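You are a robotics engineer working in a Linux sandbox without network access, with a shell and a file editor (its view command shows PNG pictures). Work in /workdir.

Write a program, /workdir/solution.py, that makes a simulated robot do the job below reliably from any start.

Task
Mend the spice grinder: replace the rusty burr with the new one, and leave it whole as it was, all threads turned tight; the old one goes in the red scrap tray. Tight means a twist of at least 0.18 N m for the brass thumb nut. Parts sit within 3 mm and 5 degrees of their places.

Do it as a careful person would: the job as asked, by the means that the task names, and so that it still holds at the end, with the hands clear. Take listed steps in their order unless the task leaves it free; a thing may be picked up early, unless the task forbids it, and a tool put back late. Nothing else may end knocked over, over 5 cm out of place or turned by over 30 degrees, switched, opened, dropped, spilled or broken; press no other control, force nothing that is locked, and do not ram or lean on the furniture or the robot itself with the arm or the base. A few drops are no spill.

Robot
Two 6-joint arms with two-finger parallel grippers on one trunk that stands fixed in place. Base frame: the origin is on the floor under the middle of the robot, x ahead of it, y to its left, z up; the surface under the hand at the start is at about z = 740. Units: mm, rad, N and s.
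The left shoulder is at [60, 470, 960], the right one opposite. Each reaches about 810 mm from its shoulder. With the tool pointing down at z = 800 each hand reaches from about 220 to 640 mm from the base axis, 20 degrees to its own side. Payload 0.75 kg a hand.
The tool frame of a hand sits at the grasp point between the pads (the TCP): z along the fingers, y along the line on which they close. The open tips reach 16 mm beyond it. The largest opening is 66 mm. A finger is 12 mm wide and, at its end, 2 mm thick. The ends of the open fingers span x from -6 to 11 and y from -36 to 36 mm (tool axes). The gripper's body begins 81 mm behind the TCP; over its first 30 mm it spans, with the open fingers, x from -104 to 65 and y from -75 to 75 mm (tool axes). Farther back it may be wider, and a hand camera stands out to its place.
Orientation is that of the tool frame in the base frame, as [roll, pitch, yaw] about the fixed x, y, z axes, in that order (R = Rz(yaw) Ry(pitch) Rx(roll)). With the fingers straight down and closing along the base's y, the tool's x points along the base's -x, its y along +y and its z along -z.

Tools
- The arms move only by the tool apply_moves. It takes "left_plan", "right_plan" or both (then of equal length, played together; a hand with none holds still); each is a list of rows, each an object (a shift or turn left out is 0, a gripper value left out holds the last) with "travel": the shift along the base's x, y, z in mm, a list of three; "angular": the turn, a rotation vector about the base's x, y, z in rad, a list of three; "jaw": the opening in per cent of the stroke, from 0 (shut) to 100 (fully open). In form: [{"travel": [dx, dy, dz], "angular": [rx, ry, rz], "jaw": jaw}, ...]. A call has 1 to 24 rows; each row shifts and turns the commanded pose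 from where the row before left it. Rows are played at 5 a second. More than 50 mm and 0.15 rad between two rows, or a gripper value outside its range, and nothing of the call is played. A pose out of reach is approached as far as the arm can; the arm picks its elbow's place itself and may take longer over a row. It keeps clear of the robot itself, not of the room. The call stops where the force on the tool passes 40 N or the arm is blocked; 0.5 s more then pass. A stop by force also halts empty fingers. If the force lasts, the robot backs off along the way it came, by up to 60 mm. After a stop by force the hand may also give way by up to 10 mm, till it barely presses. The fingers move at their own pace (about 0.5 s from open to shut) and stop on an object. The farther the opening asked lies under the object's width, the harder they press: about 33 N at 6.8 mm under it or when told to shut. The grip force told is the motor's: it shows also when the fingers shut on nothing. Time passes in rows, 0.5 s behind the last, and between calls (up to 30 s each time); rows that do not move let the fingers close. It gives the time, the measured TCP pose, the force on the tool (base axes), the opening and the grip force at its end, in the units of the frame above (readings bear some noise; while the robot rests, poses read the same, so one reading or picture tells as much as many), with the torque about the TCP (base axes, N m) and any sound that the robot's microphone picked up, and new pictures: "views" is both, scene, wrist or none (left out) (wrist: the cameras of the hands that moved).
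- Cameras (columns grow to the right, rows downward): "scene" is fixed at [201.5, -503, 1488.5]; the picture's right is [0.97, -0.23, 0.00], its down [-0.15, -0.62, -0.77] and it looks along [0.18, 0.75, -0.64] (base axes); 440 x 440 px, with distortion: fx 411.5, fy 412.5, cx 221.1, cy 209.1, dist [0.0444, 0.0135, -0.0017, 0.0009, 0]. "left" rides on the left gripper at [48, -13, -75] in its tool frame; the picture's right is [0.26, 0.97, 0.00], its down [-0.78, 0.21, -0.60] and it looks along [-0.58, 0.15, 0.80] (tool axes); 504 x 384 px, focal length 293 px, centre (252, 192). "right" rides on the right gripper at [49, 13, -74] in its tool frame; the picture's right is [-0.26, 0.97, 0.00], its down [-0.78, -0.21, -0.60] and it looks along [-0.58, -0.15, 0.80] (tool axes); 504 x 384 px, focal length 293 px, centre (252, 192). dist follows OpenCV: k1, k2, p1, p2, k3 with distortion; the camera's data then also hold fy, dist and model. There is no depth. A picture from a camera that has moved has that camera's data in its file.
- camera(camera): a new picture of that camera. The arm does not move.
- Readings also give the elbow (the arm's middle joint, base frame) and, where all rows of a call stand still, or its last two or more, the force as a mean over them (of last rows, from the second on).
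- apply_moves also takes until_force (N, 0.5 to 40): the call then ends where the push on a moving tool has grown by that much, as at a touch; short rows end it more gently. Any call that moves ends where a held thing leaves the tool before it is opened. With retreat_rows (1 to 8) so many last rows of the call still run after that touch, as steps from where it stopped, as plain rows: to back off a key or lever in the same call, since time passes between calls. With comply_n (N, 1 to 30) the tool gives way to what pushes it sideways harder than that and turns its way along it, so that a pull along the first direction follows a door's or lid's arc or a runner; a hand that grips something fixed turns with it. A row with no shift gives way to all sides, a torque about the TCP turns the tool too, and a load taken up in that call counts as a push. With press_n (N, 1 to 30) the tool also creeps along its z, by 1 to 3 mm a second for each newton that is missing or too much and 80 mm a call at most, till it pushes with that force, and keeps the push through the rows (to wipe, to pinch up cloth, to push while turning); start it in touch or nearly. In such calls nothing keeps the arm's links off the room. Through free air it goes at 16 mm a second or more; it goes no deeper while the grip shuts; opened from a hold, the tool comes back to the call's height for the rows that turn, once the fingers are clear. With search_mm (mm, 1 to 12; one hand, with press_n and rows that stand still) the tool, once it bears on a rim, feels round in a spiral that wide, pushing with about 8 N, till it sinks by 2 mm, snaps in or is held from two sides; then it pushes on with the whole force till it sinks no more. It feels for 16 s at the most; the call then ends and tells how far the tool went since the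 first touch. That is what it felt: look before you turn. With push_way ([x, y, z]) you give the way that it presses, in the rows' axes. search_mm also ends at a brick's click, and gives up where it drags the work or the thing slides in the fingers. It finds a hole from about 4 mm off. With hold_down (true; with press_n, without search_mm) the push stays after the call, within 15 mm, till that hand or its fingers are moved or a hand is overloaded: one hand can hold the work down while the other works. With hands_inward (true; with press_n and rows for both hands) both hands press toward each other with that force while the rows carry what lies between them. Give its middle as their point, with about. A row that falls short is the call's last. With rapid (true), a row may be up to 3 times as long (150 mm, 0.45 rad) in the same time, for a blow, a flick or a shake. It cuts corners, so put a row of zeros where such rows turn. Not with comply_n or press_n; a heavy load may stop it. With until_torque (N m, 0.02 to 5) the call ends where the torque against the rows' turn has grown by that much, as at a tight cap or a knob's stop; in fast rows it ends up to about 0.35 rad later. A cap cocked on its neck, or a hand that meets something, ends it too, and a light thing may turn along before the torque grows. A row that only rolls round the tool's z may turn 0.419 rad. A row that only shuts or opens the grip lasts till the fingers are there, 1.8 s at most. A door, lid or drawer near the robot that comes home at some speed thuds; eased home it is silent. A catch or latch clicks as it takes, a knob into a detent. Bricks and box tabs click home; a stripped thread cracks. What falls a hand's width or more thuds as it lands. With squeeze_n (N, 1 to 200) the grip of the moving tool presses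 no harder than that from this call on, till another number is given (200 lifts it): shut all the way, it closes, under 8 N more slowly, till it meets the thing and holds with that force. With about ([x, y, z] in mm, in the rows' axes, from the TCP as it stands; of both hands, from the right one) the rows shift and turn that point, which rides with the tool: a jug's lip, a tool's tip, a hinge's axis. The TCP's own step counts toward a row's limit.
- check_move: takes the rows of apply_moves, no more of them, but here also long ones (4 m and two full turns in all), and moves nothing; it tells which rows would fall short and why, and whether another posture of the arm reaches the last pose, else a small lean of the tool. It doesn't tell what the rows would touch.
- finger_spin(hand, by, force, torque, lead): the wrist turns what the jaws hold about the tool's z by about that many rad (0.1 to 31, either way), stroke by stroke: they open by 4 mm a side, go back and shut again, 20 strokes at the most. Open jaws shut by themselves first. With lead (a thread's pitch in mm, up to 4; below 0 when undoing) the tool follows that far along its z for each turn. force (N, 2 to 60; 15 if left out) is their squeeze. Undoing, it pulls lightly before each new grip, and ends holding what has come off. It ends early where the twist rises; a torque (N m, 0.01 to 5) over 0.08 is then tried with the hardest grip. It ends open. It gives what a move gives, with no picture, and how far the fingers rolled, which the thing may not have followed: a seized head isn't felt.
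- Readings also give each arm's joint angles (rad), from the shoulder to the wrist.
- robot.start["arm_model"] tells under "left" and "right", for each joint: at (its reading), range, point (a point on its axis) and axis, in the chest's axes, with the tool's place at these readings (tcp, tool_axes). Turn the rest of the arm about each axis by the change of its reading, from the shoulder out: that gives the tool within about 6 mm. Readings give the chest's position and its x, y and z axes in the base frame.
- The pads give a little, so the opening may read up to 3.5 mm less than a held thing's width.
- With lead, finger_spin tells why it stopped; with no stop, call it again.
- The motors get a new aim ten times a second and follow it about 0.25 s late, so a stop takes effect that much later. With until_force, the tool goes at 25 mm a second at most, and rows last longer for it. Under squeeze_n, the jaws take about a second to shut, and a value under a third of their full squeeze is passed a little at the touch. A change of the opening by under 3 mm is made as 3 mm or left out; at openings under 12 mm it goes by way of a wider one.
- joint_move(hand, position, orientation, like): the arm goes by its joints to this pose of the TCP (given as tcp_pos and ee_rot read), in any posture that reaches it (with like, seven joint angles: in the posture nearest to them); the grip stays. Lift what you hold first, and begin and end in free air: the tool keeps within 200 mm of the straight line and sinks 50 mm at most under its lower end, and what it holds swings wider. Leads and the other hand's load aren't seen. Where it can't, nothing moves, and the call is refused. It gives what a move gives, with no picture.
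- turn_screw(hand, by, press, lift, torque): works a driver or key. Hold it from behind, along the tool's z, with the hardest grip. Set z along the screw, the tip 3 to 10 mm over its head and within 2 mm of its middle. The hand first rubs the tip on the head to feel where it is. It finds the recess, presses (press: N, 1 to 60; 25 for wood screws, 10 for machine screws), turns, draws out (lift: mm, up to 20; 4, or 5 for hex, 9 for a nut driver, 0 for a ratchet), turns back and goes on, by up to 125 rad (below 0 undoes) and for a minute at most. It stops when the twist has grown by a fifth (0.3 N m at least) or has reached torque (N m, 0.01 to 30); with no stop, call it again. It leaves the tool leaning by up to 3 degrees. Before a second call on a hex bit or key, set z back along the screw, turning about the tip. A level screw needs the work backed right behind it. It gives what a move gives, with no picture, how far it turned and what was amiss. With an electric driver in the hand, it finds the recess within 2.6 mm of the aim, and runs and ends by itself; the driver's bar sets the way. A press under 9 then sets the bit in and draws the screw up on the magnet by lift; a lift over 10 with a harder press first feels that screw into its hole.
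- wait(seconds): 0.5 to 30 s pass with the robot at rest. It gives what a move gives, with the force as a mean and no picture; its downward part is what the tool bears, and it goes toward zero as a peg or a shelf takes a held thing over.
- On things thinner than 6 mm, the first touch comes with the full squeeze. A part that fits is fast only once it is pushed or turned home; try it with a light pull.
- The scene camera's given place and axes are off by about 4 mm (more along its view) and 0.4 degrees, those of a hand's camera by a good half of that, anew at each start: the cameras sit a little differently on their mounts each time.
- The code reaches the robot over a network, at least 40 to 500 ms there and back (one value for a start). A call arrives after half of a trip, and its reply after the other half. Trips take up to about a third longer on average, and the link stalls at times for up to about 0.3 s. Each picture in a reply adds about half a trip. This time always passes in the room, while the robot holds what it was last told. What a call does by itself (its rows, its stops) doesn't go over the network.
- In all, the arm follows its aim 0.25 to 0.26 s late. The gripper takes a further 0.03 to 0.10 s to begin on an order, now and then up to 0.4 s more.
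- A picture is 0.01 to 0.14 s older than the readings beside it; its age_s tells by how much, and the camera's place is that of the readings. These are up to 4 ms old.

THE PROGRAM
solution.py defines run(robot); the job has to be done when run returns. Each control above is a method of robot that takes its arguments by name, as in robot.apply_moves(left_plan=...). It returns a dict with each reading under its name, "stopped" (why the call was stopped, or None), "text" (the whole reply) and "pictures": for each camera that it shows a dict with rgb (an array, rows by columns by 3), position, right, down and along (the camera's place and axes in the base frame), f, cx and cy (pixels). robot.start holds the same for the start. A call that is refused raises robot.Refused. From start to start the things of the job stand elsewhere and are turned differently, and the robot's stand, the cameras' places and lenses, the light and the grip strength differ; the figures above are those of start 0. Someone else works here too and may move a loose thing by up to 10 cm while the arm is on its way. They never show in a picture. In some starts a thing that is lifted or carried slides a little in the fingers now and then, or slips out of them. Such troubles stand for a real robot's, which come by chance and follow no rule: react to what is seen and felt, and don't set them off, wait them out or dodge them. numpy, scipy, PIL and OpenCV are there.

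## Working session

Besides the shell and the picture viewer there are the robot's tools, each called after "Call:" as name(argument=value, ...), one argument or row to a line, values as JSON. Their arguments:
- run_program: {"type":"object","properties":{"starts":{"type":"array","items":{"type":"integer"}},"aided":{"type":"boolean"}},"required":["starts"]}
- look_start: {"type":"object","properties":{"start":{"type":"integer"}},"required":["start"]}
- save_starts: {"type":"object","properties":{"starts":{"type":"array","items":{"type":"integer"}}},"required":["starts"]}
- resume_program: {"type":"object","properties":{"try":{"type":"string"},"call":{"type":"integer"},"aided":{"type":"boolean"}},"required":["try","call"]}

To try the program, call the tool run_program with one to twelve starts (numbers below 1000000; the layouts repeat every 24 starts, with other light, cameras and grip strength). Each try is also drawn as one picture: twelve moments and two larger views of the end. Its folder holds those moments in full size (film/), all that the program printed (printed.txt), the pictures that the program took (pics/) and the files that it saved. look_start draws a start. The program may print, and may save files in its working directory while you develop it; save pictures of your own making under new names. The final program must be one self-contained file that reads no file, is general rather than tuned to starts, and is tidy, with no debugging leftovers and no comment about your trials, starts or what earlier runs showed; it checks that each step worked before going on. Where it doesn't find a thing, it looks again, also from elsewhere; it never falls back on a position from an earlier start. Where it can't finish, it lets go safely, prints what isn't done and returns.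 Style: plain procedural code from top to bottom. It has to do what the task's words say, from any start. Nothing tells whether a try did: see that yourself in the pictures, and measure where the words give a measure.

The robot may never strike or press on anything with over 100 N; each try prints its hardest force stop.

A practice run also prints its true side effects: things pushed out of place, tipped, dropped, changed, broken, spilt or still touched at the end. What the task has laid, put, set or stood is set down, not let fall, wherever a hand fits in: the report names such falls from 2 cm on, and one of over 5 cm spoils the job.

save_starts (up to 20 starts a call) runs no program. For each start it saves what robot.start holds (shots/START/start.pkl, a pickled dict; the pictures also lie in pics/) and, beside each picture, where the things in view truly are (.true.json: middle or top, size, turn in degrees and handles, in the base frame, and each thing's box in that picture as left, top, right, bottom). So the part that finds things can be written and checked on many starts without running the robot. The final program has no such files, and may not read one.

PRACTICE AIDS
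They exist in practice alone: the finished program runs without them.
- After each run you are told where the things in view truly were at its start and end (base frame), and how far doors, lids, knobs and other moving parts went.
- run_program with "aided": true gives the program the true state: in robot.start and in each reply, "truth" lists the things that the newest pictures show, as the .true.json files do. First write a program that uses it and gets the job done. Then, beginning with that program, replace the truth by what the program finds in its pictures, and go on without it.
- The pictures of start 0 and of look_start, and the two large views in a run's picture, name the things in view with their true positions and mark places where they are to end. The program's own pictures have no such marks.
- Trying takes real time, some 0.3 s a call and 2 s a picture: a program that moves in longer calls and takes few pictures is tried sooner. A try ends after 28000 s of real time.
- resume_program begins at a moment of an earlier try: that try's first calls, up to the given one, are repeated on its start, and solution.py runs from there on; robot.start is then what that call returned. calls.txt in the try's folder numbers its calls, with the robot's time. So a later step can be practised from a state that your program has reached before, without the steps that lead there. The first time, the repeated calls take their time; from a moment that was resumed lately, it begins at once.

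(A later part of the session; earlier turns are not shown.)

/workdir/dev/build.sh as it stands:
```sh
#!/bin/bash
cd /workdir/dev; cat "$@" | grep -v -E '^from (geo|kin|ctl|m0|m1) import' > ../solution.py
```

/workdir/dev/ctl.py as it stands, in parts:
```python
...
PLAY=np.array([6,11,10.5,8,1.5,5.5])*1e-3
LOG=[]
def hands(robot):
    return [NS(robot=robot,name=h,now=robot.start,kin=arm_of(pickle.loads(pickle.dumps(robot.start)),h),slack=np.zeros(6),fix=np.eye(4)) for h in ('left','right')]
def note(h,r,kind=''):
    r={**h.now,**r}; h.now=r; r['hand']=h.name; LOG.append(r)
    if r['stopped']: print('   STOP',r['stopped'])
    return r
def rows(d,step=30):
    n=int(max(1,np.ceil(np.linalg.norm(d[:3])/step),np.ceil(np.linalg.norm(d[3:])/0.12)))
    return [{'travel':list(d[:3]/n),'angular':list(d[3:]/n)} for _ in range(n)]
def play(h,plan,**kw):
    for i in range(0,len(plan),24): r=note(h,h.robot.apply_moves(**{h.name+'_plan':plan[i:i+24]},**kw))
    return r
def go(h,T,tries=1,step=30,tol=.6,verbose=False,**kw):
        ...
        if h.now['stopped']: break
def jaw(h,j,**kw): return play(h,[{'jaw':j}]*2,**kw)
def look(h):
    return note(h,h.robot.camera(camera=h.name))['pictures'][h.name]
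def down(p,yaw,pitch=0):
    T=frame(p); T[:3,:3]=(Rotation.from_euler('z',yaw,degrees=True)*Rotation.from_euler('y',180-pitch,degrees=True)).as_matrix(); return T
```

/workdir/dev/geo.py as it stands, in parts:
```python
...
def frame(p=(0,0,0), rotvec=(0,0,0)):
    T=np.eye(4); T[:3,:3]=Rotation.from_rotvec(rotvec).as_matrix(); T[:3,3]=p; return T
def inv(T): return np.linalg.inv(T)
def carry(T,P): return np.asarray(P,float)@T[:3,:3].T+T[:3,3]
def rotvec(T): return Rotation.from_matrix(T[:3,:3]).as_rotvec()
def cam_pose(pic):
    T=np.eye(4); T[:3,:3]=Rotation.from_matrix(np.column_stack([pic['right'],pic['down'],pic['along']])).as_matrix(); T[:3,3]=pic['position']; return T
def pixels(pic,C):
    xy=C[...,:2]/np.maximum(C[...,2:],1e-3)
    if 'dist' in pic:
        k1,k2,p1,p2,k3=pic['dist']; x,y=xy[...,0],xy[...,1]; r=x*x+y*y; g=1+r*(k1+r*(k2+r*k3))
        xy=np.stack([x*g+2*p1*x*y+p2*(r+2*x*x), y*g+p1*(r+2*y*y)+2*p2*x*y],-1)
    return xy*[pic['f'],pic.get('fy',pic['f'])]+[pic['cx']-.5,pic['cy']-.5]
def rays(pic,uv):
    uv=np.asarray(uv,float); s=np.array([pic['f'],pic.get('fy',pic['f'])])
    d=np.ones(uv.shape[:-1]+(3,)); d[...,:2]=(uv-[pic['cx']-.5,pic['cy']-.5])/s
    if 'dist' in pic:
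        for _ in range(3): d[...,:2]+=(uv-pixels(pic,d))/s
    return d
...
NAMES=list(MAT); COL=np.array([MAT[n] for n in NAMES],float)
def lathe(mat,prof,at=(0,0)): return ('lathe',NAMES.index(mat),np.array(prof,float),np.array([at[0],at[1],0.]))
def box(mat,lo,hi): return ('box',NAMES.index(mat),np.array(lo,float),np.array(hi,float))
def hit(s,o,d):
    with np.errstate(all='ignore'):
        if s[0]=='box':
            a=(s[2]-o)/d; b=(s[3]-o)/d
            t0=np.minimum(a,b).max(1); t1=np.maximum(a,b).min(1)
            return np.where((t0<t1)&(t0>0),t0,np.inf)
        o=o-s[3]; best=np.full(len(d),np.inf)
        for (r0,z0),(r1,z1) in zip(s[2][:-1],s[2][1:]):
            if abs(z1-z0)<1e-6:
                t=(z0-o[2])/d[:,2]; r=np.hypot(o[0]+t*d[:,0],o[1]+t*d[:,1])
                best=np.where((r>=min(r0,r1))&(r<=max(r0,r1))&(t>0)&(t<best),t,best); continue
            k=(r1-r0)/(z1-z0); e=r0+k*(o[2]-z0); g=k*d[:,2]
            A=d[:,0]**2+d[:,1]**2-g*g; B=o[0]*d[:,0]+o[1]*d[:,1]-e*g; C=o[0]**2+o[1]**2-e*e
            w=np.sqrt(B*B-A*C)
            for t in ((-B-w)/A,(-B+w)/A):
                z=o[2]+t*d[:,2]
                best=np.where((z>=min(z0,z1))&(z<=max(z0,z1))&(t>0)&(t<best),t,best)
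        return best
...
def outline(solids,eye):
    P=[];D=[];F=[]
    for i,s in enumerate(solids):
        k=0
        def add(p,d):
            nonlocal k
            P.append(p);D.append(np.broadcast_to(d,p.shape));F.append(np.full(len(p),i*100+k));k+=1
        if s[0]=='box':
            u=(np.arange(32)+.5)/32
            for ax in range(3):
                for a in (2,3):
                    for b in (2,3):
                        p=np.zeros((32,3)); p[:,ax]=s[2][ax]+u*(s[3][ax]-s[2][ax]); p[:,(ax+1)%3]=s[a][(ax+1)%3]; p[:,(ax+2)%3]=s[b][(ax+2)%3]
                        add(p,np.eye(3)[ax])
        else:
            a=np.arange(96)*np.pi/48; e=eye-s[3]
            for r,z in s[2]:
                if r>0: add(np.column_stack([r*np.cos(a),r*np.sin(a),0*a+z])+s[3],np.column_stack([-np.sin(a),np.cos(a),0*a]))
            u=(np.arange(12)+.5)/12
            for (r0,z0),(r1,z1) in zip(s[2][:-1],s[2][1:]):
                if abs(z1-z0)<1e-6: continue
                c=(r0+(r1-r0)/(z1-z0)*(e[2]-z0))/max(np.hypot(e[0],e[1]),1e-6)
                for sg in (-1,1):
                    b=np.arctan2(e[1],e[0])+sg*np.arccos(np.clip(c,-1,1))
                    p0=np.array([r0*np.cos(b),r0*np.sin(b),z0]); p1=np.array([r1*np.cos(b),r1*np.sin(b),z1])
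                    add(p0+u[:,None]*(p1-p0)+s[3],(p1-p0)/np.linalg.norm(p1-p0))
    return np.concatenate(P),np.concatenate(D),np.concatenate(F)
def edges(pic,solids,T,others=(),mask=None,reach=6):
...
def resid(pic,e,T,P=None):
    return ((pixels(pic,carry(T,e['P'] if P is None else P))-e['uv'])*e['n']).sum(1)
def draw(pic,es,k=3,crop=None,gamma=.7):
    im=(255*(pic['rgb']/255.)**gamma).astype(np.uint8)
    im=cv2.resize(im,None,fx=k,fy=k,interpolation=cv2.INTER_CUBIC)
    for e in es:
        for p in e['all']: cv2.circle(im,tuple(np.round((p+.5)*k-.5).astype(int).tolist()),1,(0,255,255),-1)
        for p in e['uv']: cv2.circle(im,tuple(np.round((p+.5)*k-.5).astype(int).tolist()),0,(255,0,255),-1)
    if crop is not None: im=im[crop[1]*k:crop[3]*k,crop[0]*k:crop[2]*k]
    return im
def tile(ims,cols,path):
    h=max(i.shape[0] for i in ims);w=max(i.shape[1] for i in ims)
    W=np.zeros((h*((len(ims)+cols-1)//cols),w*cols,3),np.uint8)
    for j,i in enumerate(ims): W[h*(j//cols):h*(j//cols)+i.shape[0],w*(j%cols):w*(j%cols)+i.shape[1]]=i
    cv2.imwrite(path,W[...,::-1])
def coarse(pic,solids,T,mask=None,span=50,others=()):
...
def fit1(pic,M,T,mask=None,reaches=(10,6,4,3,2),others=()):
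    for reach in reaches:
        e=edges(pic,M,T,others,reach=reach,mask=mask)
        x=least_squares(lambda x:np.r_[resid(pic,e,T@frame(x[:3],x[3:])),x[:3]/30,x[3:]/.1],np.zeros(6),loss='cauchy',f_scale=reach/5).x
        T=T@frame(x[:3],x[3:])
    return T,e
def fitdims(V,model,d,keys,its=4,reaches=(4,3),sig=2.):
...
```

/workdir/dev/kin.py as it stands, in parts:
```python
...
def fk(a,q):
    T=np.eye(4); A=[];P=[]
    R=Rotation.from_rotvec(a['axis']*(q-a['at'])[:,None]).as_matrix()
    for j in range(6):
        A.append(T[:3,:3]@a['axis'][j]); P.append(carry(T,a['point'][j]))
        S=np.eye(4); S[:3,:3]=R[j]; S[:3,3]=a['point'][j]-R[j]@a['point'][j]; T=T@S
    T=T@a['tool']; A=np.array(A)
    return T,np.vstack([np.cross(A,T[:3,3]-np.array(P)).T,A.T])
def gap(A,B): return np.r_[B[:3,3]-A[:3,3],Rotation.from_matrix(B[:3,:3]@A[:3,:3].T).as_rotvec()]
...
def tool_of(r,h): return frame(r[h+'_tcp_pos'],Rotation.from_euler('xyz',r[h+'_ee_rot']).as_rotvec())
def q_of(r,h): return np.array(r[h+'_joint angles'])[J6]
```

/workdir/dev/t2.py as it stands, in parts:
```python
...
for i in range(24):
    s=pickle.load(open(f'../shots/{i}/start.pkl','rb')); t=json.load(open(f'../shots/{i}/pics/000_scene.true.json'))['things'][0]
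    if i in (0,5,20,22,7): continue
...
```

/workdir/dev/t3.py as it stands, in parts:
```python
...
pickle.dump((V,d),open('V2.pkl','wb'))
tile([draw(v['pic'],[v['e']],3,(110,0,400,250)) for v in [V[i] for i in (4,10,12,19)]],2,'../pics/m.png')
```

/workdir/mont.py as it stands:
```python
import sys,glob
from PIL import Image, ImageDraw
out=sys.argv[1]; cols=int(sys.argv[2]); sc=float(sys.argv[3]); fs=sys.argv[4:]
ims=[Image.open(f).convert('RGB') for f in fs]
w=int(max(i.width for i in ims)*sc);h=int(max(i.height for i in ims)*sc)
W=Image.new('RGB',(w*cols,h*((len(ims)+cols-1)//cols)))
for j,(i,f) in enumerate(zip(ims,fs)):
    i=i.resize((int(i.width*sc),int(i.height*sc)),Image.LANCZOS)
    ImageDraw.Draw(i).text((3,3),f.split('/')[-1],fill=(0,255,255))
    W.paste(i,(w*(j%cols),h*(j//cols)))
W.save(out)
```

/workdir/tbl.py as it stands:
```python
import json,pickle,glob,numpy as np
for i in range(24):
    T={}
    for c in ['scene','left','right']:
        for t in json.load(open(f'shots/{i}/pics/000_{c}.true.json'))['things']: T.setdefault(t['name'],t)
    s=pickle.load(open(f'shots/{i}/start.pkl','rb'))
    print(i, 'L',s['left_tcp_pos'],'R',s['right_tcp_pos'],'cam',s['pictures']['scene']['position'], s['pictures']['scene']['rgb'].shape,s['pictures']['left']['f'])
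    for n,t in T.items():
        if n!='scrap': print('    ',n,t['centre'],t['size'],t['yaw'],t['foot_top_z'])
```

View /workdir/pics/m.png

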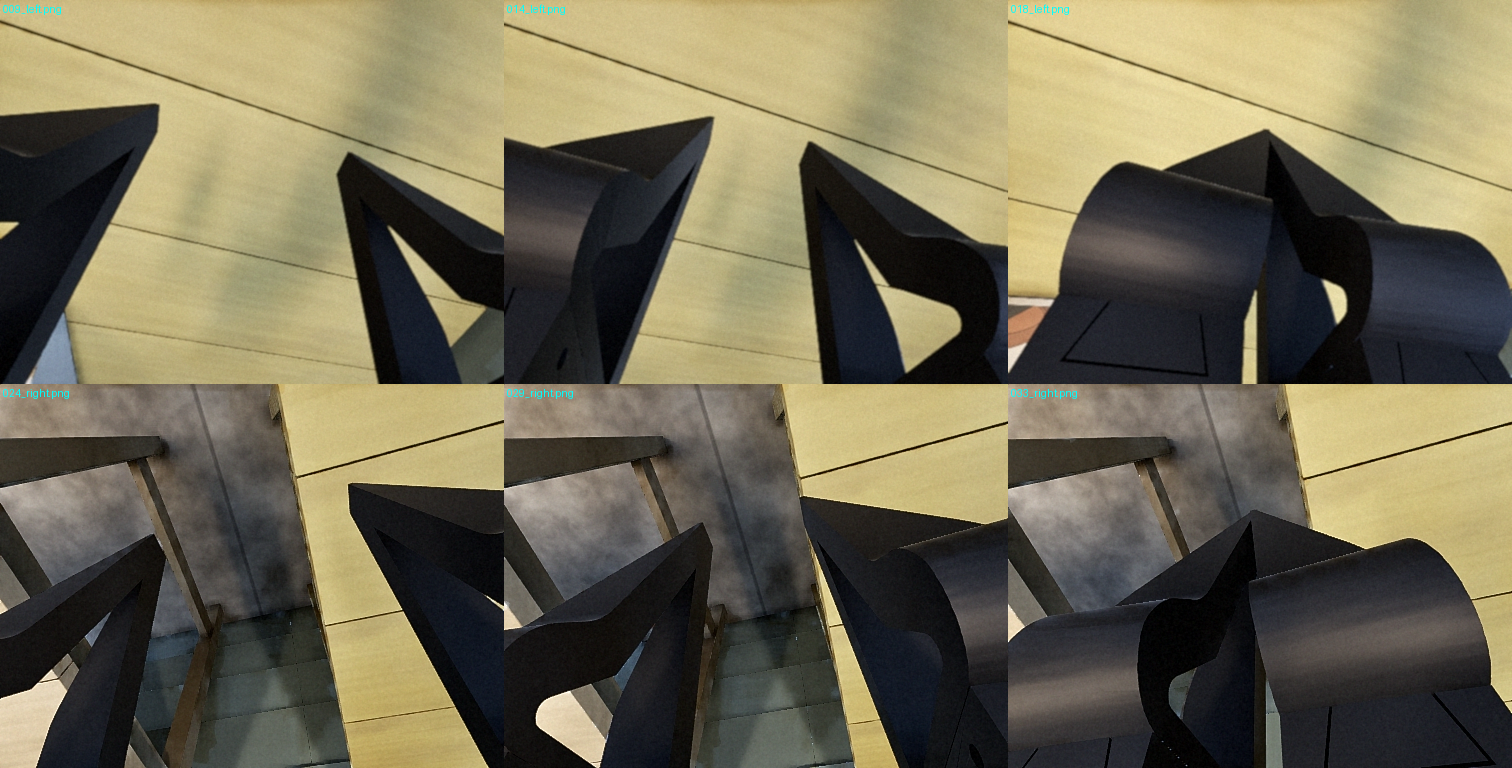

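```bash
cd /workdir/dev; cat > t5.py <<'E'
from ctl import *
L=pickle.load(open('../runs/008_start3/log.pkl','rb'))
# consecutive settle steps
im=np.full((600,1500,3),255,np.uint8)
runs=[];cur=[];last=None
for r in L[3:]:
    if 'dcmd' in r and r['dcmd'] is not last: cur.append(r); last=r['dcmd']
    elif cur: runs.append(cur); cur=[]
for k in (0,1,9,17,33,34):
    print('run',k)
    for r in runs[k]: print('   cmd',r['dcmd']*1000,'moved',r['moved']*1000)
E
python3 t5.py
```

```text
run 0
   cmd [ 0.3 -8.1  3.6  6.2  0.8  3.2] moved [ 4.  2. -7.  0.  4.  0.]
   cmd [-3.3 -9.9 11.4  8.3 -4.5  3.6] moved [ 0.  0.  0.  7. -4. -2.]
   cmd [-3.9 -9.9 11.7  0.8  0.1  5.1] moved [-2. -7.  9.  5.  0.  0.]
   cmd [-2.1 -2.9  2.4 -4.8 -1.   5. ] moved [-5. -2.  2.  0.  2.  4.]
   cmd [ 3.2 -1.2  2.6 -5.8 -2.7  3.3] moved [ 0. -3.  7. -7. -7.  3.]
   cmd [ 3.5  1.6 -5.   1.6  3.2 -1.6] moved [ 1. -2.  0. -1.  5.  2.]
run 1
   cmd [ 0.4  5.6 -2.  -5.   1.2 -1.7] moved [ 0.  5. -3.  0.  4.  0.]
   cmd [-0.   0.4 -0.1 -5.7 -0.6 -2.1] moved [ 2.  5. -6. -5.  3.  0.]
   cmd [-1.1 -4.8  8.4 -0.  -6.6 -3.1] moved [  0.   0.   4.   0. -12.   0.]
   cmd [-1.  -4.5  4.6  0.4  7.  -1. ] moved [ 0.  0.  2. -2.  9.  0.]
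   cmd [-0.9 -5.   3.7  2.8 -4.1 -0.8] moved [ 0.  0.  0. -1. -2.  0.]
   cmd [-1.2 -4.3  2.5  3.1 -1.7 -1.2] moved [ 0.  0.  1.  8. -5. -7.]
run 9
   cmd [ 7.1 -5.   3.6  1.3 -0.9 12.1] moved [ 6. -2.  2.  0.  5.  7.]
   cmd [ 1.1 -1.8 -0.8  0.8 -2.6  4. ] moved [ 3. -1.  0.  0. -2.  8.]
   cmd [-2.3  0.8 -0.8  1.6 -0.2 -4.4] moved [ 0. -2.  0.  0.  0.  0.]
   cmd [-2.6  0.9 -0.6  1.6 -0.5 -4.7] moved [0. 0. 0. 0. 0. 0.]
   cmd [-2.8  0.6  0.4  1.6 -1.3 -4.8] moved [ 0.  0. -2.  9. -3. -8.]
   cmd [-2.6  1.   0.8 -6.2  1.2  2.6] moved [-5.  0.  2. -2. -2. -2.]
run 17
   cmd [ 4.5 -7.5  2.7  0.8  2.6  1. ] moved [ 5. -6.  2.  0.  3.  5.]
   cmd [ 1.3 -5.4  3.3  1.9 -1.8 -2.3] moved [ 0. -5.  0.  7.  0. -2.]
   cmd [ 1.5 -1.3  2.  -4.1 -1.4 -1.1] moved [ 2. -2.  2.  0.  0.  0.]
   cmd [ 1.1  0.6  0.4 -3.9 -0.3 -1.5] moved [ 0. -3.  7. -5. -5. -2.]
   cmd [ 0.1  2.6 -3.1  0.8  2.5 -1.3] moved [ 2. -4.  3. -5.  9.  0.]
   cmd [-0.9  4.6 -5.8  4.  -3.  -1. ] moved [ 1.  0.  0.  0. -4.  0.]
run 33
   cmd [-3.7 -0.1  5.4  0.8 -1.5 -0.9] moved [ 0. -2.  1.  3.  0.  0.]
   cmd [-0.2  5.5  2.2 -5.9  0.2 -0.2] moved [ 0.  0.  6. -5.  0.  0.]
   cmd [-0.6  0.4 -0.6  3.5 -1.6 -0.7] moved [ 0.  0.  1.  0. -2.  0.]
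   cmd [-0.4  0.3 -6.1  2.5 -0.7 -0.5] moved [0. 0. 0. 4. 6. 0.]
   cmd [-0.4  0.5 -4.5 -0.2 -2.4 -0.4] moved [ 0.  0.  0.  0. -6.  0.]
   cmd [ 0.1  3.4 -2.2 -1.1  0.2  0.1] moved [ 0.  0. -1.  0.  0.  0.]
run 34
   cmd [  6.3  15.  -19.9  -5.   11.7   4.7] moved [  0.  14. -18.  -5.   9.   0.]
   cmd [ 4.5  4.6 -6.2  3.1  5.3  2.1] moved [  3.   7. -14.   0.  12.   4.]
   cmd [ 0.2 -6.6  8.1  3.1 -3.4  0.2] moved [ 0.  1. -1.  0.  0.  0.]
   cmd [ 0.1 -4.1  5.3  2.5 -3.6  0.1] moved [ 2. -1.  0.  5. -3.  0.]
   cmd [-0.5 -3.5  4.8 -0.7  0.  -0.5] moved [ 0.  0.  3.  0. -2. -2.]
   cmd [-0.3 -1.7  1.  -0.9  1.9  1.1] moved [0. 0. 2. 0. 0. 0.]
```

```bash
cd /workdir/dev; python3 - <<'E'
s=open('geo.py').read()
s=s.replace("""def box(mat,lo,hi): return ('box',NAMES.index(mat),np.array(lo,float),np.array(hi,float))""",
"""from scipy.spatial import ConvexHull
def block(mat,corners):
    c=np.array(corners,float); return ('box',NAMES.index(mat),c,np.unique(ConvexHull(c).equations.round(7),axis=0))
def box(mat,lo,hi): return block(mat,[(x,y,z) for z in (lo[2],hi[2]) for y in (lo[1],hi[1]) for x in (lo[0],hi[0])])""")
s=s.replace("""            a=(s[2]-o)/d; b=(s[3]-o)/d
            t0=np.minimum(a,b).max(1); t1=np.maximum(a,b).min(1)
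""","""            k=d@s[3][:,:3].T; t=-(s[3][:,:3]@o+s[3][:,3])/k
            t0=np.where(k<0,t,-np.inf).max(1); t1=np.where(k>=0,t,np.inf).min(1)
""")
s=s.replace("""            for ax in range(3):
                for a in (2,3):
                    for b in (2,3):
                        p=np.zeros((32,3)); p[:,ax]=s[2][ax]+u*(s[3][ax]-s[2][ax]); p[:,(ax+1)%3]=s[a][(ax+1)%3]; p[:,(ax+2)%3]=s[b][(ax+2)%3]
                        add(p,np.eye(3)[ax])
""","""            for a in range(8):
                for b in (1,2,4):
                    if not a&b: d=s[2][a+b]-s[2][a]; add(s[2][a]+u[:,None]*d,d/np.linalg.norm(d))
""")
open('geo.py','w').write(s)
E
cat > t6.py <<'E'
from ctl import *
L=pickle.load(open('../runs/007_start10/log.pkl','rb'))
F0=dict(x0=5.,x1=5.,X0=15.,X1=15.,t=2.,Y=20.,g=0.,G=0.)
def fingers(d,w):
    return [block('finger',[(x,s*(w/2+y),z) for z,xs,ys in ((16,(-d['x0'],d['x1']),(d['g'],d['t'])),(-25,(-d['X0'],d['X1']),(d['G'],d['Y']))) for y in ys for x in xs]) for s in (-1,1)]
V=[]
for r in L:
    if r.get('hand')=='left' and 'left' in r['pictures']:
        pic=r['pictures']['left']; T=inv(cam_pose(pic))@tool_of(r,'left')
        V.append(dict(pic=pic,T=T,w=r['left_width']))
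print(inv(V[0]['T']).round(3).tolist(),[v['w'] for v in V])
def bp(v,uv,y):
    C=inv(v['T']); d=C[:3,:3]@rays(v['pic'],uv); return C[:3,3]+d*(y-C[1,3])/d[1]
v=V[0]
for uv,y in (((158.5,104),-33),((157,131),-33),((70,300),-33),((26,383),-33),((347.5,152),33),((337,174),33),((378,383),33)): print(uv,bp(v,uv,y))
ims=[]
for v in V[::2]:
    e=edges(v['pic'],fingers(F0,v['w']),v['T']); ims.append(draw(v['pic'],[e],2,(0,60,504,384),.5))
tile(ims[:2],2,'../pics/m.png')
E
python3 t6.py
```

```text
[[0.255, -0.777, -0.576, 47.917], [0.967, 0.204, 0.153, -13.043], [-0.001, -0.596, 0.803, -75.232], [0.0, 0.0, 0.0, 1.0]] [66.0, 50.0, 33.0, 20.0, 0.0]
(158.5, 104) [  8.5 -33.   15.8]
(157, 131) [ -1.4 -33.   16.7]
(70, 300) [ -7.1 -33.  -43.8]
(26, 383) [ -7.9 -33.  -57.1]
(347.5, 152) [ 7.5 33.  16.9]
(337, 174) [-1.7 33.  16.2]
(378, 383) [-15.8  33.  -48.1]
```

View /workdir/pics/m.png

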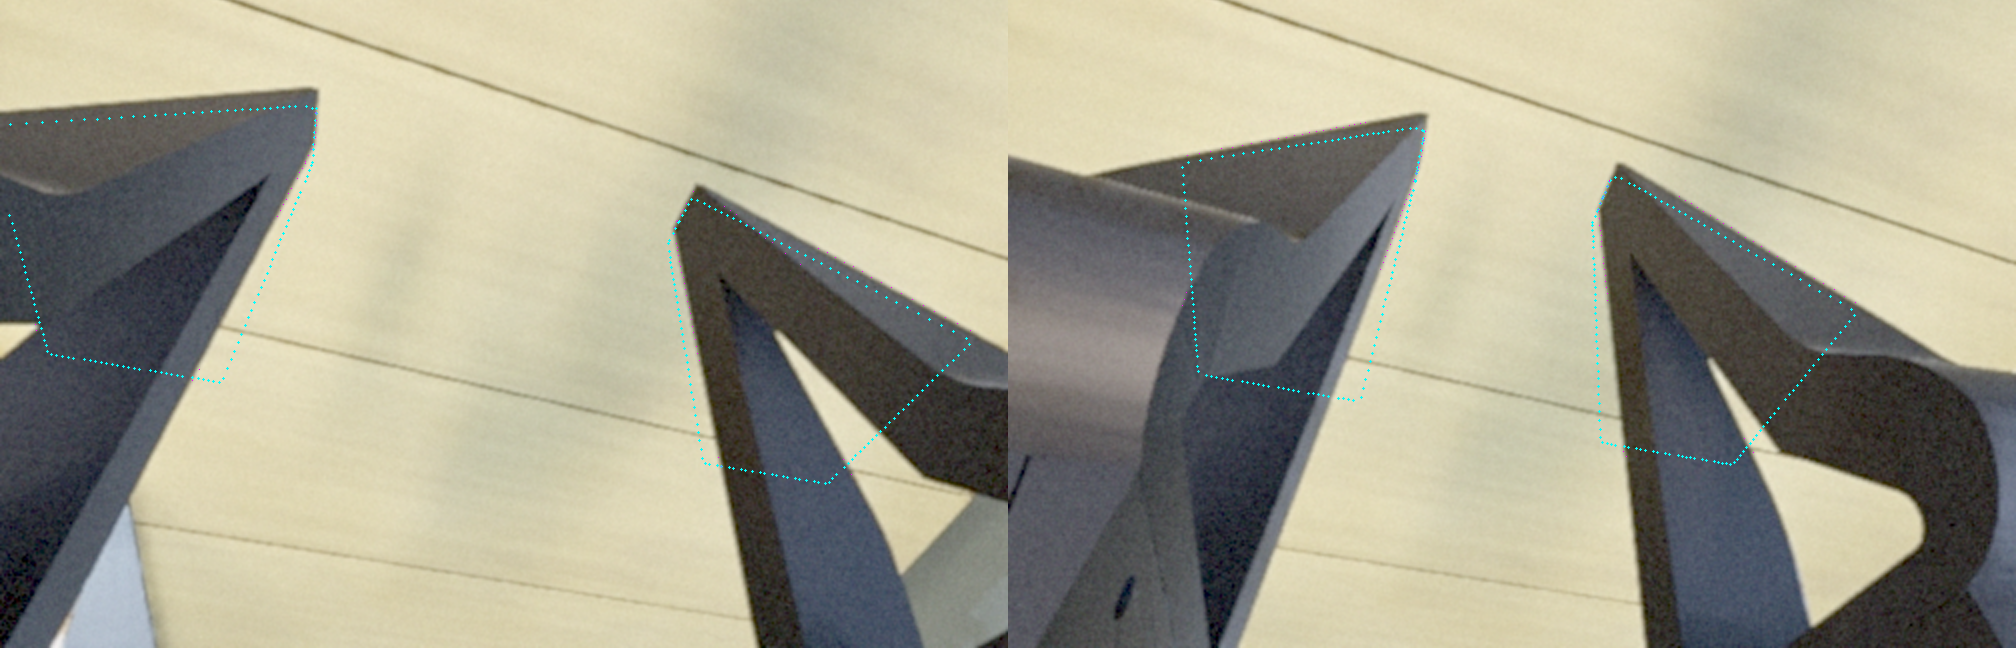

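```bash
cd /workdir/dev; cat > t6.py <<'E'
from ctl import *
np.set_printoptions(precision=2)
L=pickle.load(open('../runs/007_start10/log.pkl','rb'))
d=dict(x0=2.,x1=8.,X0=11.,X1=22.,t=1.,Y=22.,G=0.,g=0.,zt=16.)
def fingers(d,w):
    return [block('finger',[(x,s*(w/2+y),z) for z,xs,ys in ((d['zt'],(-d['x0'],d['x1']),(d['g'],d['t'])),(-45,(-d['X0'],d['X1']),(d['G'],d['Y']))) for y in ys for x in xs]) for s in (-1,1)]
V=[]
def add(pic,r,h,g):
    V.append(dict(pic=pic,T=inv(cam_pose(pic))@tool_of(r,h),w=r[h+'_width'],g=g))
for r in L:
    if r.get('hand')=='left' and 'left' in r['pictures']: add(r['pictures']['left'],r,'left',20)
for i in range(24):
    s=pickle.load(open(f'../shots/{i}/start.pkl','rb'))
    for k,h in enumerate(('left','right')): add(s['pictures'][h],s,h,2*i+k)
print([inv(v['T'])[:3,3].round(1).tolist() for v in V[5:11]])
X=np.zeros((48,6)); keys=list(d)
def TT(v,X): return v['T']@frame(-X[v['g'],:3]) if False else frame(rotvec=X[v['g'],3:])@v['T']@frame(X[v['g'],:3])
for reach in (16,12,8,5,3,3):
    for v in V:
        e=edges(v['pic'],fingers(d,v['w']),TT(v,X),reach=reach)
        k=(e['P'][:,2]>np.where(e['P'][:,0]>3,-6 if v['w']<60 else -20,-40))&(e['F']%100!=9)
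        v['e']={a:(b[k] if a not in('tried','all') else b) for a,b in e.items()}
    def f(x,V,d,X):
        return np.concatenate([resid(v['pic'],v['e'],TT(v,X),outline(fingers(d,v['w']),np.zeros(3))[0][v['e']['idx']]) for v in V])
    H=np.eye(len(keys))/9; g=np.zeros(len(keys))
    for gi in range(48):
        W=[v for v in V if v['g']==gi]
        def ff(x):
            Y=X.copy(); Y[gi]=x
            return np.r_[np.concatenate([resid(v['pic'],v['e'],TT(v,Y)) for v in W])/2,x[:3]/2*.5,x[3:]/.004*.5]
        s=least_squares(ff,X[gi],loss='cauchy',f_scale=reach/8); X[gi]=s.x
        r0=f(0,W,d,X); w=1/np.sqrt(1+(r0/(reach/4))**2)/2
        Jd=np.array([(f(0,W,{**d,k:d[k]+.01},X)-r0)/.01 for k in keys]).T*w[:,None]
        Jp=np.array([(ff(s.x+e)-ff(s.x))/1e-4 for e in np.eye(6)*1e-4]).T; Jp[:-6]*=2*w[:,None]
        Jd=np.vstack([Jd,np.zeros((6,len(keys)))]); r=np.r_[r0*w,ff(s.x)[-6:]]
        Jd-=Jp@np.linalg.lstsq(Jp,Jd,rcond=None)[0]; H+=Jd.T@Jd; g+=Jd.T@r
    for k,x in zip(keys,-np.linalg.solve(H,g)): d[k]+=x
    print({k:round(float(x),2) for k,x in d.items()},np.median(abs(f(0,V,d,X))))
print(X[::2].mean(0),X[1::2].mean(0),X.std(0)*[1,1,1,57,57,57],X[20],X[0],abs(X).max(0))
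ims=[]
for v in [V[i] for i in (0,2,4,6)]:
    e=edges(v['pic'],fingers(d,v['w']),TT(v,X)); ims.append(draw(v['pic'],[e],2,(40,60,464,344),.5))
tile(ims,2,'../pics/m.png')
E
time python3 t6.py
```

```text
[[48.1, -12.4, -75.0], [48.4, 12.9, -74.1], [47.7, -12.3, -74.8], [47.9, 12.4, -74.7], [47.8, -12.2, -75.0], [47.6, 12.7, -74.5]]
{'x0': 0.73, 'x1': 8.99, 'X0': 19.9, 'X1': 22.2, 't': 1.6, 'Y': 24.52, 'G': 4.33, 'g': -0.24, 'zt': 15.72} 2.536348286142861
{'x0': 1.09, 'x1': 8.75, 'X0': 21.96, 'X1': 21.72, 't': 1.61, 'Y': 25.94, 'G': 5.41, 'g': -0.06, 'zt': 15.98} 0.45602682777741343
{'x0': 1.3, 'x1': 8.56, 'X0': 22.35, 'X1': 21.4, 't': 1.7, 'Y': 26.76, 'G': 5.58, 'g': 0.01, 'zt': 16.22} 0.22033614066141627
{'x0': 1.38, 'x1': 8.5, 'X0': 22.54, 'X1': 21.23, 't': 1.7, 'Y': 27.23, 'G': 5.67, 'g': 0.05, 'zt': 16.26} 0.1245632696908237
{'x0': 1.46, 'x1': 8.43, 'X0': 22.69, 'X1': 21.08, 't': 1.76, 'Y': 27.69, 'G': 5.75, 'g': 0.1, 'zt': 16.36} 0.1030671301993512
{'x0': 1.49, 'x1': 8.4, 'X0': 22.78, 'X1': 21.0, 't': 1.77, 'Y': 27.93, 'G': 5.79, 'g': 0.12, 'zt': 16.42} 0.09171402685092656
[-0.07  0.48 -0.38 -0.   -0.    0.  ] [ 0.1   0.36  0.37  0.    0.   -0.  ] [2.4  1.79 2.27 0.17 0.49 0.39] [-0.9   0.32  0.39 -0.   -0.    0.  ] [ 3.36  0.42 -0.49 -0.   -0.    0.  ] [5.72 8.7  6.12 0.01 0.06 0.04]
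real	0m7.381s
user	0m6.999s
sys	0m0.234s
```

View /workdir/pics/m.png

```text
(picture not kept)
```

```bash
cd /workdir
ls dev runs
```

```text
dev:
V.pkl
V2.pkl
build.sh
ctl.py
geo.py
kin.py
m0.py
t1.py
t2.py
t3.py
t4.py
t5.py
t6.py
x1.py
x2.py

runs:
002_start1
004_start0
005_start10
006_start10
007_start10
008_start10
008_start3
```

```bash
cd /workdir/dev; cat > m1.py <<'E'
from geo import *
D1=dict(pl=61.5,pz=91.5,sc=50.4,sr=3.4,fz=13.,fw=70.,bw=57.,hr=53.,hz=168.,band=158.,hm=45.,hmz=137.,cr=34.,cz=113.,c2=33.,wall=3.,bw2=6.,bz=166.,bz0=160.,kx=85.,aw=5.,az0=178.,az1=183.,nz=199.,nr=13.2,ring=28.,ringi=22.5,ringz=111.,boss=11.,bossz=155.,hub=11.,end=8.)
def m_base(d):
    base=[box('iron',(-d['fw'],-d['fw'],0),(d['fw'],d['fw'],d['fz'])),box('iron',(-d['bw'],-d['bw'],d['fz']),(d['bw'],d['bw'],d['pz'])),box('iron',(-d['pl'],-d['pl'],d['pz']),(d['pl'],d['pl'],100))]
    base+=[lathe('brass',[(d['sr'],100),(d['sr'],100.8),(0,102)],(a*d['sc'],b*d['sc'])) for a in(-1,1) for b in(-1,1)]
    return base+[lathe('white',[(d['ring'],100),(d['ring'],d['ringz']),(d['ringi'],d['ringz'])])]
def m_hop(d):
    w=d['wall']
    return [lathe('copper',[(d['cr'],100),(d['cr'],d['cz']),(d['hm'],d['hmz']),(d['hr'],d['band']),(d['hr'],d['hz']),(d['hr']-w,d['hz'])]),lathe('inside',[(d['hr']-w,d['hz']),(d['hr']-w,d['band']),(d['hm']-w,d['hmz']),(d['cr']-w,d['cz']),(d['cr']-w,100.1),(0,100.1)]),box('iron',(-d['bw2'],-49,d['bz0']),(d['bw2'],49,d['bz'])),lathe('iron',[(d['boss'],d['bossz']),(d['boss'],172),(0,172)])]
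def m_crank(d):
    return [lathe('iron',[(d['hub'],172),(d['hub'],184),(0,184)]),box('iron',(0,-d['aw'],d['az0']),(d['kx'],d['aw'],d['az1'])),lathe('iron',[(d['end'],d['az0']),(d['end'],186),(0,186)],(d['kx'],0)),lathe('knob',[(6,186),(9,194),(12.5,201),(13,205),(11,210),(6,213.3),(0,214)],(d['kx'],0))]
def m_nut(d): return [lathe('brass',[(d['nr'],184),(d['nr'],d['nz']),(11,d['nz']+.1),(9,202.5),(5,204.5),(0,205)])]
def model(d): return m_base(d)+m_hop(d)+m_crank(d)+m_nut(d)
def fingers(w):
    return [block('finger',[(x,s*(w/2+y),z) for z,xs,ys in ((16.4,(-1.5,8.4),(.1,1.8)),(-45,(-22.8,21),(5.8,27.9))) for y in ys for x in xs]) for s in (-1,1)]
def hand_mask(pic,T,w):
    m=np.zeros(pic['rgb'].shape[:2],np.uint8)
    for s in (-1,1):
        for parts in (((16.4,(-1.5,8.4),(.1,1.8)),(-62,(-28.7,24.5),(7,35))),((-24,(0,24),(0,32)),(-40,(0,30),(0,36)),(-58,(-20,30),(4,36)))):
            P=[(x,s*(w/2+y),z) for z,xs,ys in parts for y in ys for x in xs]
            cv2.fillConvexPoly(m,cv2.convexHull(pixels(pic,carry(T,P)).round().astype(np.int32)),1)
    return cv2.dilate(m,np.ones((9,9)))>0
def mount_of(pic,T,w):
    x=np.zeros(3)
    for reach in (18,10,5,3):
        e=edges(pic,fingers(w),T@frame(x),reach=reach)
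        k=(e['P'][:,2]>np.where(e['P'][:,0]>3,-6 if w<60 else -20,-40)); e={a:(b[k] if a not in('tried','all') else b) for a,b in e.items()}
        x=least_squares(lambda x:np.r_[resid(pic,e,T@frame(x)),x/4],x,loss='cauchy',f_scale=reach/6).x
    return x,np.median(abs(resid(pic,e,T@frame(x))))
E
cat > t3.py <<'E'
from m1 import *
from kin import *
import pickle
np.set_printoptions(precision=2,suppress=True,linewidth=150)
V,_=pickle.load(open('V2.pkl','rb')); d=D1
for i in range(3): d=fitdims(V,model,d,[k for k in d if k!='fw'],its=3,reaches=(5,4) if i<2 else (3,))
pickle.dump((V,d),open('V3.pkl','wb'))
ims=[]
for v in [V[i] for i in (10,12)]:
    im=draw(v['pic'],[v['e']],3,(110,0,400,250)); ims.append(im)
tile(ims,2,'../pics/m.png')
E
time python3 t3.py
```

```text
{'pl': 61.6, 'pz': 91.0, 'sc': 50.6, 'sr': 3.4, 'fz': 13.9, 'fw': 70.0, 'bw': 57.4, 'hr': 53.0, 'hz': 167.8, 'band': 151.0, 'hm': 45.4, 'hmz': 135.1, 'cr': 31.0, 'cz': 109.3, 'c2': 33.0, 'wall': 2.9, 'bw2': 6.0, 'bz': 168.3, 'bz0': 161.8, 'kx': 85.3, 'aw': 5.7, 'az0': 178.5, 'az1': 179.8, 'nz': 199.8, 'nr': 13.5, 'ring': 28.4, 'ringi': 22.7, 'ringz': 110.9, 'boss': 11.6, 'bossz': 156.7, 'hub': 11.3, 'end': 9.0} bias -0.05555824108286835 0.3651715026087186
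{'pl': 61.6, 'pz': 91.0, 'sc': 50.6, 'sr': 3.3, 'fz': 13.9, 'fw': 70.0, 'bw': 57.4, 'hr': 53.0, 'hz': 167.9, 'band': 150.9, 'hm': 44.1, 'hmz': 132.4, 'cr': 28.7, 'cz': 109.8, 'c2': 33.0, 'wall': 2.9, 'bw2': 6.0, 'bz': 168.2, 'bz0': 168.1, 'kx': 85.1, 'aw': 6.0, 'az0': 178.4, 'az1': 179.3, 'nz': 199.7, 'nr': 13.5, 'ring': 27.0, 'ringi': 22.7, 'ringz': 110.9, 'boss': 11.6, 'bossz': 157.0, 'hub': 11.2, 'end': 9.0} bias -0.08805480827019836 0.352427003721168
{'pl': 61.6, 'pz': 91.0, 'sc': 50.5, 'sr': 3.3, 'fz': 14.1, 'fw': 70.0, 'bw': 57.4, 'hr': 53.1, 'hz': 167.9, 'band': 151.2, 'hm': 43.4, 'hmz': 131.3, 'cr': 27.0, 'cz': 108.0, 'c2': 33.0, 'wall': 3.0, 'bw2': 6.0, 'bz': 168.3, 'bz0': 168.1, 'kx': 85.1, 'aw': 6.2, 'az0': 178.4, 'az1': 179.0, 'nz': 199.3, 'nr': 13.6, 'ring': 25.7, 'ringi': 22.7, 'ringz': 110.9, 'boss': 11.6, 'bossz': 157.1, 'hub': 11.2, 'end': 9.0} bias -0.1130125017778402 0.32599959157999564
real	1m19.720s
user	1m39.230s
sys	0m0.300s
```

View /workdir/pics/m.png

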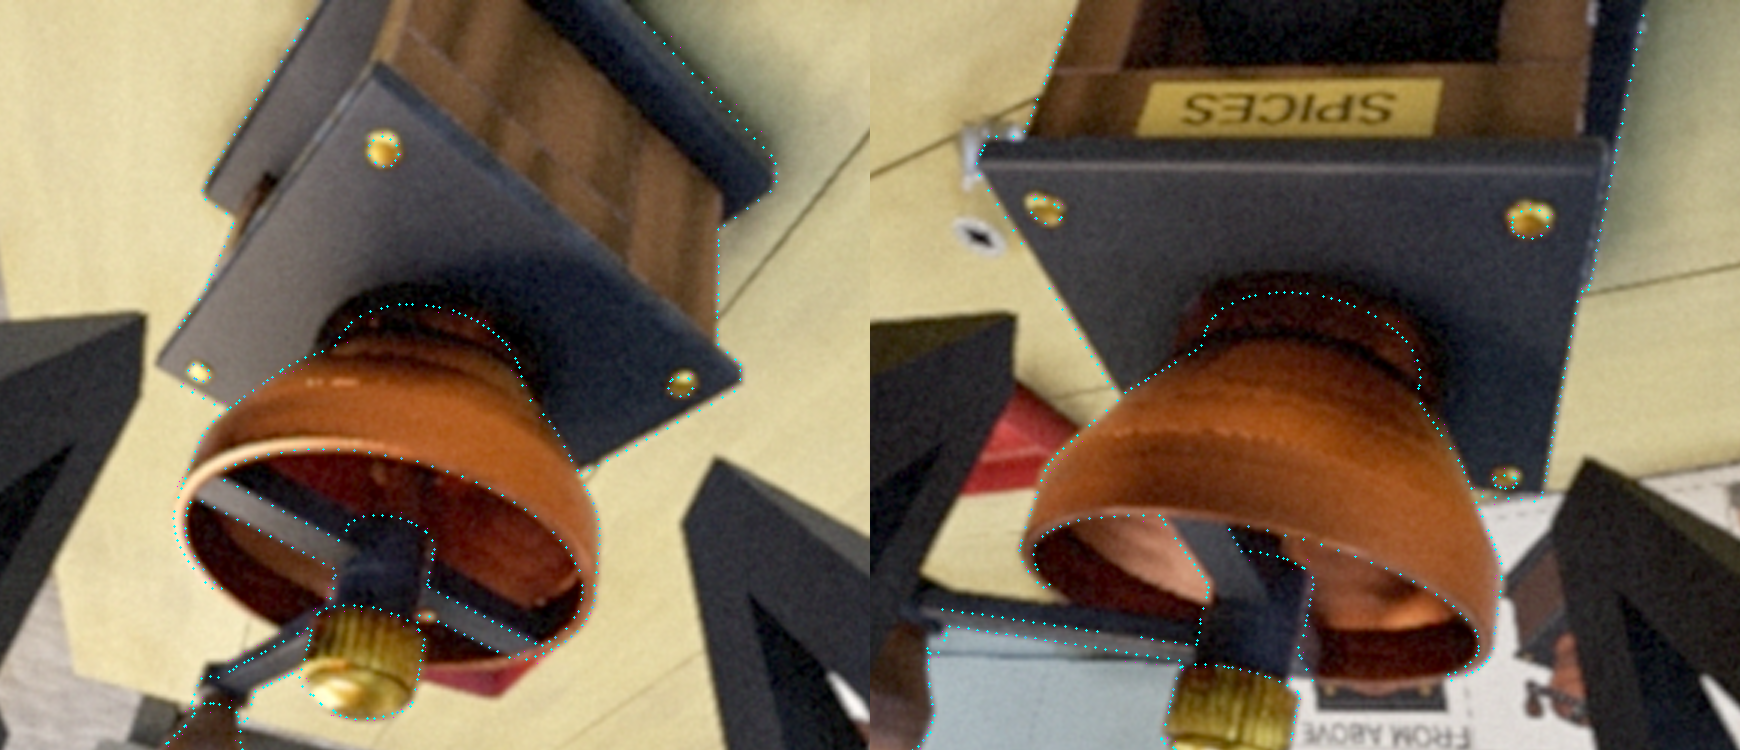

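```bash
cd /workdir/dev; python3 - <<'E'
s=open('m1.py').read()
s=s.replace("def m_base","D1.update(pl=61.6,pz=91.,sc=50.5,sr=3.4,fz=14.,bw=57.4,hr=53.,hz=168.,band=151.,hm=44.,hmz=132.,cr=34.,cz=112.,c2=30.,bz=168.,bz0=167.,aw=5.8,az0=179.,az1=182.,nz=199.5,nr=13.4,ring=28.5,ringi=22.7,ringz=111.,boss=11.5,bossz=157.,hub=11.2,end=9.)\ndef m_base",1)
s=s.replace("lathe('copper',[(d['cr'],100),(d['cr'],d['cz']),(d['hm']","lathe('iron',[(d['cr'],100),(d['cr'],d['cz']),(d['cr']-w,d['cz'])]),lathe('copper',[(d['c2']+w,d['cz']),(d['hm']").replace("(d['cr']-w,d['cz']),(d['cr']-w,100.1)","(d['c2'],d['cz']),(d['c2'],100.1)")
open('m1.py','w').write(s)
s=open('ctl.py').read()
a=s.index('def go(');b=s.index('def jaw(')
s=s[:a]+'''def go(h,T,tries=1,step=30,tol=.8,**kw):
    for it in range(tries):
        q=q_of(h.now,h.name); F=tool_of(h.now,h.name); e=gap(F,T); J=fk(h.kin,q)[1]
        if it and np.linalg.norm(e[:3])<tol and np.linalg.norm(e[3:])<.008: break
        if np.linalg.norm(e[:3])>6 or np.linalg.norm(e[3:])>.05:
            play(h,rows(e,step),**kw); h.slack=.6*PLAY*np.sign(q_of(h.now,h.name)-q)
        else:
            dq=np.linalg.solve(J,e)
            s1=np.where(abs(dq)>np.array([1,1,1,2,1,3])*1e-3,h.slack+.3*(PLAY*np.sign(dq)-h.slack),h.slack)
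            d=.7*e+J@(s1-h.slack); play(h,[{'travel':list(d[:3]/3),'angular':list(d[3:]/3)}]*3,**kw)
            h.slack=np.clip(s1+.7*dq-(q_of(h.now,h.name)-q),-PLAY,PLAY)
        if h.now['stopped']: break
def goto(h,T,tries=1,**kw): go(h,T@inv(h.fix),tries,**kw)
def true_tool(h): return tool_of(h.now,h.name)@h.fix
def track(h,M,G,first=False):
    pic=look(h); F=tool_of(h.now,h.name); Tc=inv(cam_pose(pic))@F@frame(h.mount); w=h.now[h.name+'_width']
    mask=hand_mask(pic,Tc,w); T=Tc@inv(F@h.fix)@G
    if first: T,_=coarse(pic,M,T,mask)
    T,e=fit1(pic,M,T,mask); h.fix=inv(F)@G@inv(T)@Tc
    h.now['T']=T; h.now['Tc']=Tc; h.now['G']=G
    print('track',len(LOG)-1,len(e['P']),np.median(abs(resid(pic,e,T))).round(2),'fix',h.fix[:3,3],np.degrees(rotvec(h.fix)),'tool in G',(inv(G)@true_tool(h))[:3,3])
def say(h):
    r=h.now; print({k:v for k,v in r.items() if k not in('text','pictures','truth','arm_model','T','Tc','G','chest axes','chest position') and not k.startswith('right' if h.name=='left' else 'left') and 'joint' not in k and 'elbow' not in k})
def truth(h,names=None):
    for t in h.now.get('truth',[]):
        if 'centre' in t and (names is None or any(n in t['name'] for n in names)): print('   T',t['name'],t['centre'],t['yaw'],t['tilt'],t['foot_top_z'])
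'''+s[b:]
s=s.replace("h.now=r; r['hand']","h.now=r; r.pop('T',None); r['hand']")
open('ctl.py','w').write(s)
E
cat > x3.py <<'E'
def run(robot):
    L,R=hands(robot); LOG.append(robot.start); h=L
    t=robot.start['truth'][0]; G=frame(t['centre'][:2]+[740],(0,0,np.radians(t['yaw']))); gx,gy=t['centre'][:2]
    pic=robot.start['pictures']['left']; h.mount,m=mount_of(pic,inv(cam_pose(pic))@tool_of(h.now,'left'),66); print(h.mount,m)
    go(R,down([380,-400,1000],0),1); L.now=R.now
    M=model(D1); yaw=t['yaw']+90
    goto(h,down([gx-40,gy+20,1020],yaw)); track(h,M,G,True)
    goto(h,down([gx,gy,985],yaw),3); track(h,M,G)
    goto(h,down([gx,gy,965],yaw),5); track(h,M,G)
    goto(h,down([gx,gy,942],yaw),6,step=10); track(h,M,G)
    goto(h,down([gx,gy,942],yaw),6,step=10)
    for k in range(3):
        r=note(h,robot.finger_spin(hand='left',by=-12,force=20,lead=-1.25)); print(r['text'].split('left_tcp_pos')[0],r['text'].split('chest axes')[1][60:]); say(h)
        look(h); truth(h,['nut','base','crank'])
        if h.now['left_grip_force']>3: break
    pickle.dump(LOG,open('log.pkl','wb'))
    pickle.dump(dict(fix=h.fix,mount=h.mount,kin=h.kin,G=G),open('state.pkl','wb'))
E
./build.sh geo.py kin.py m1.py ctl.py x3.py
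```

```text
(no output)
```

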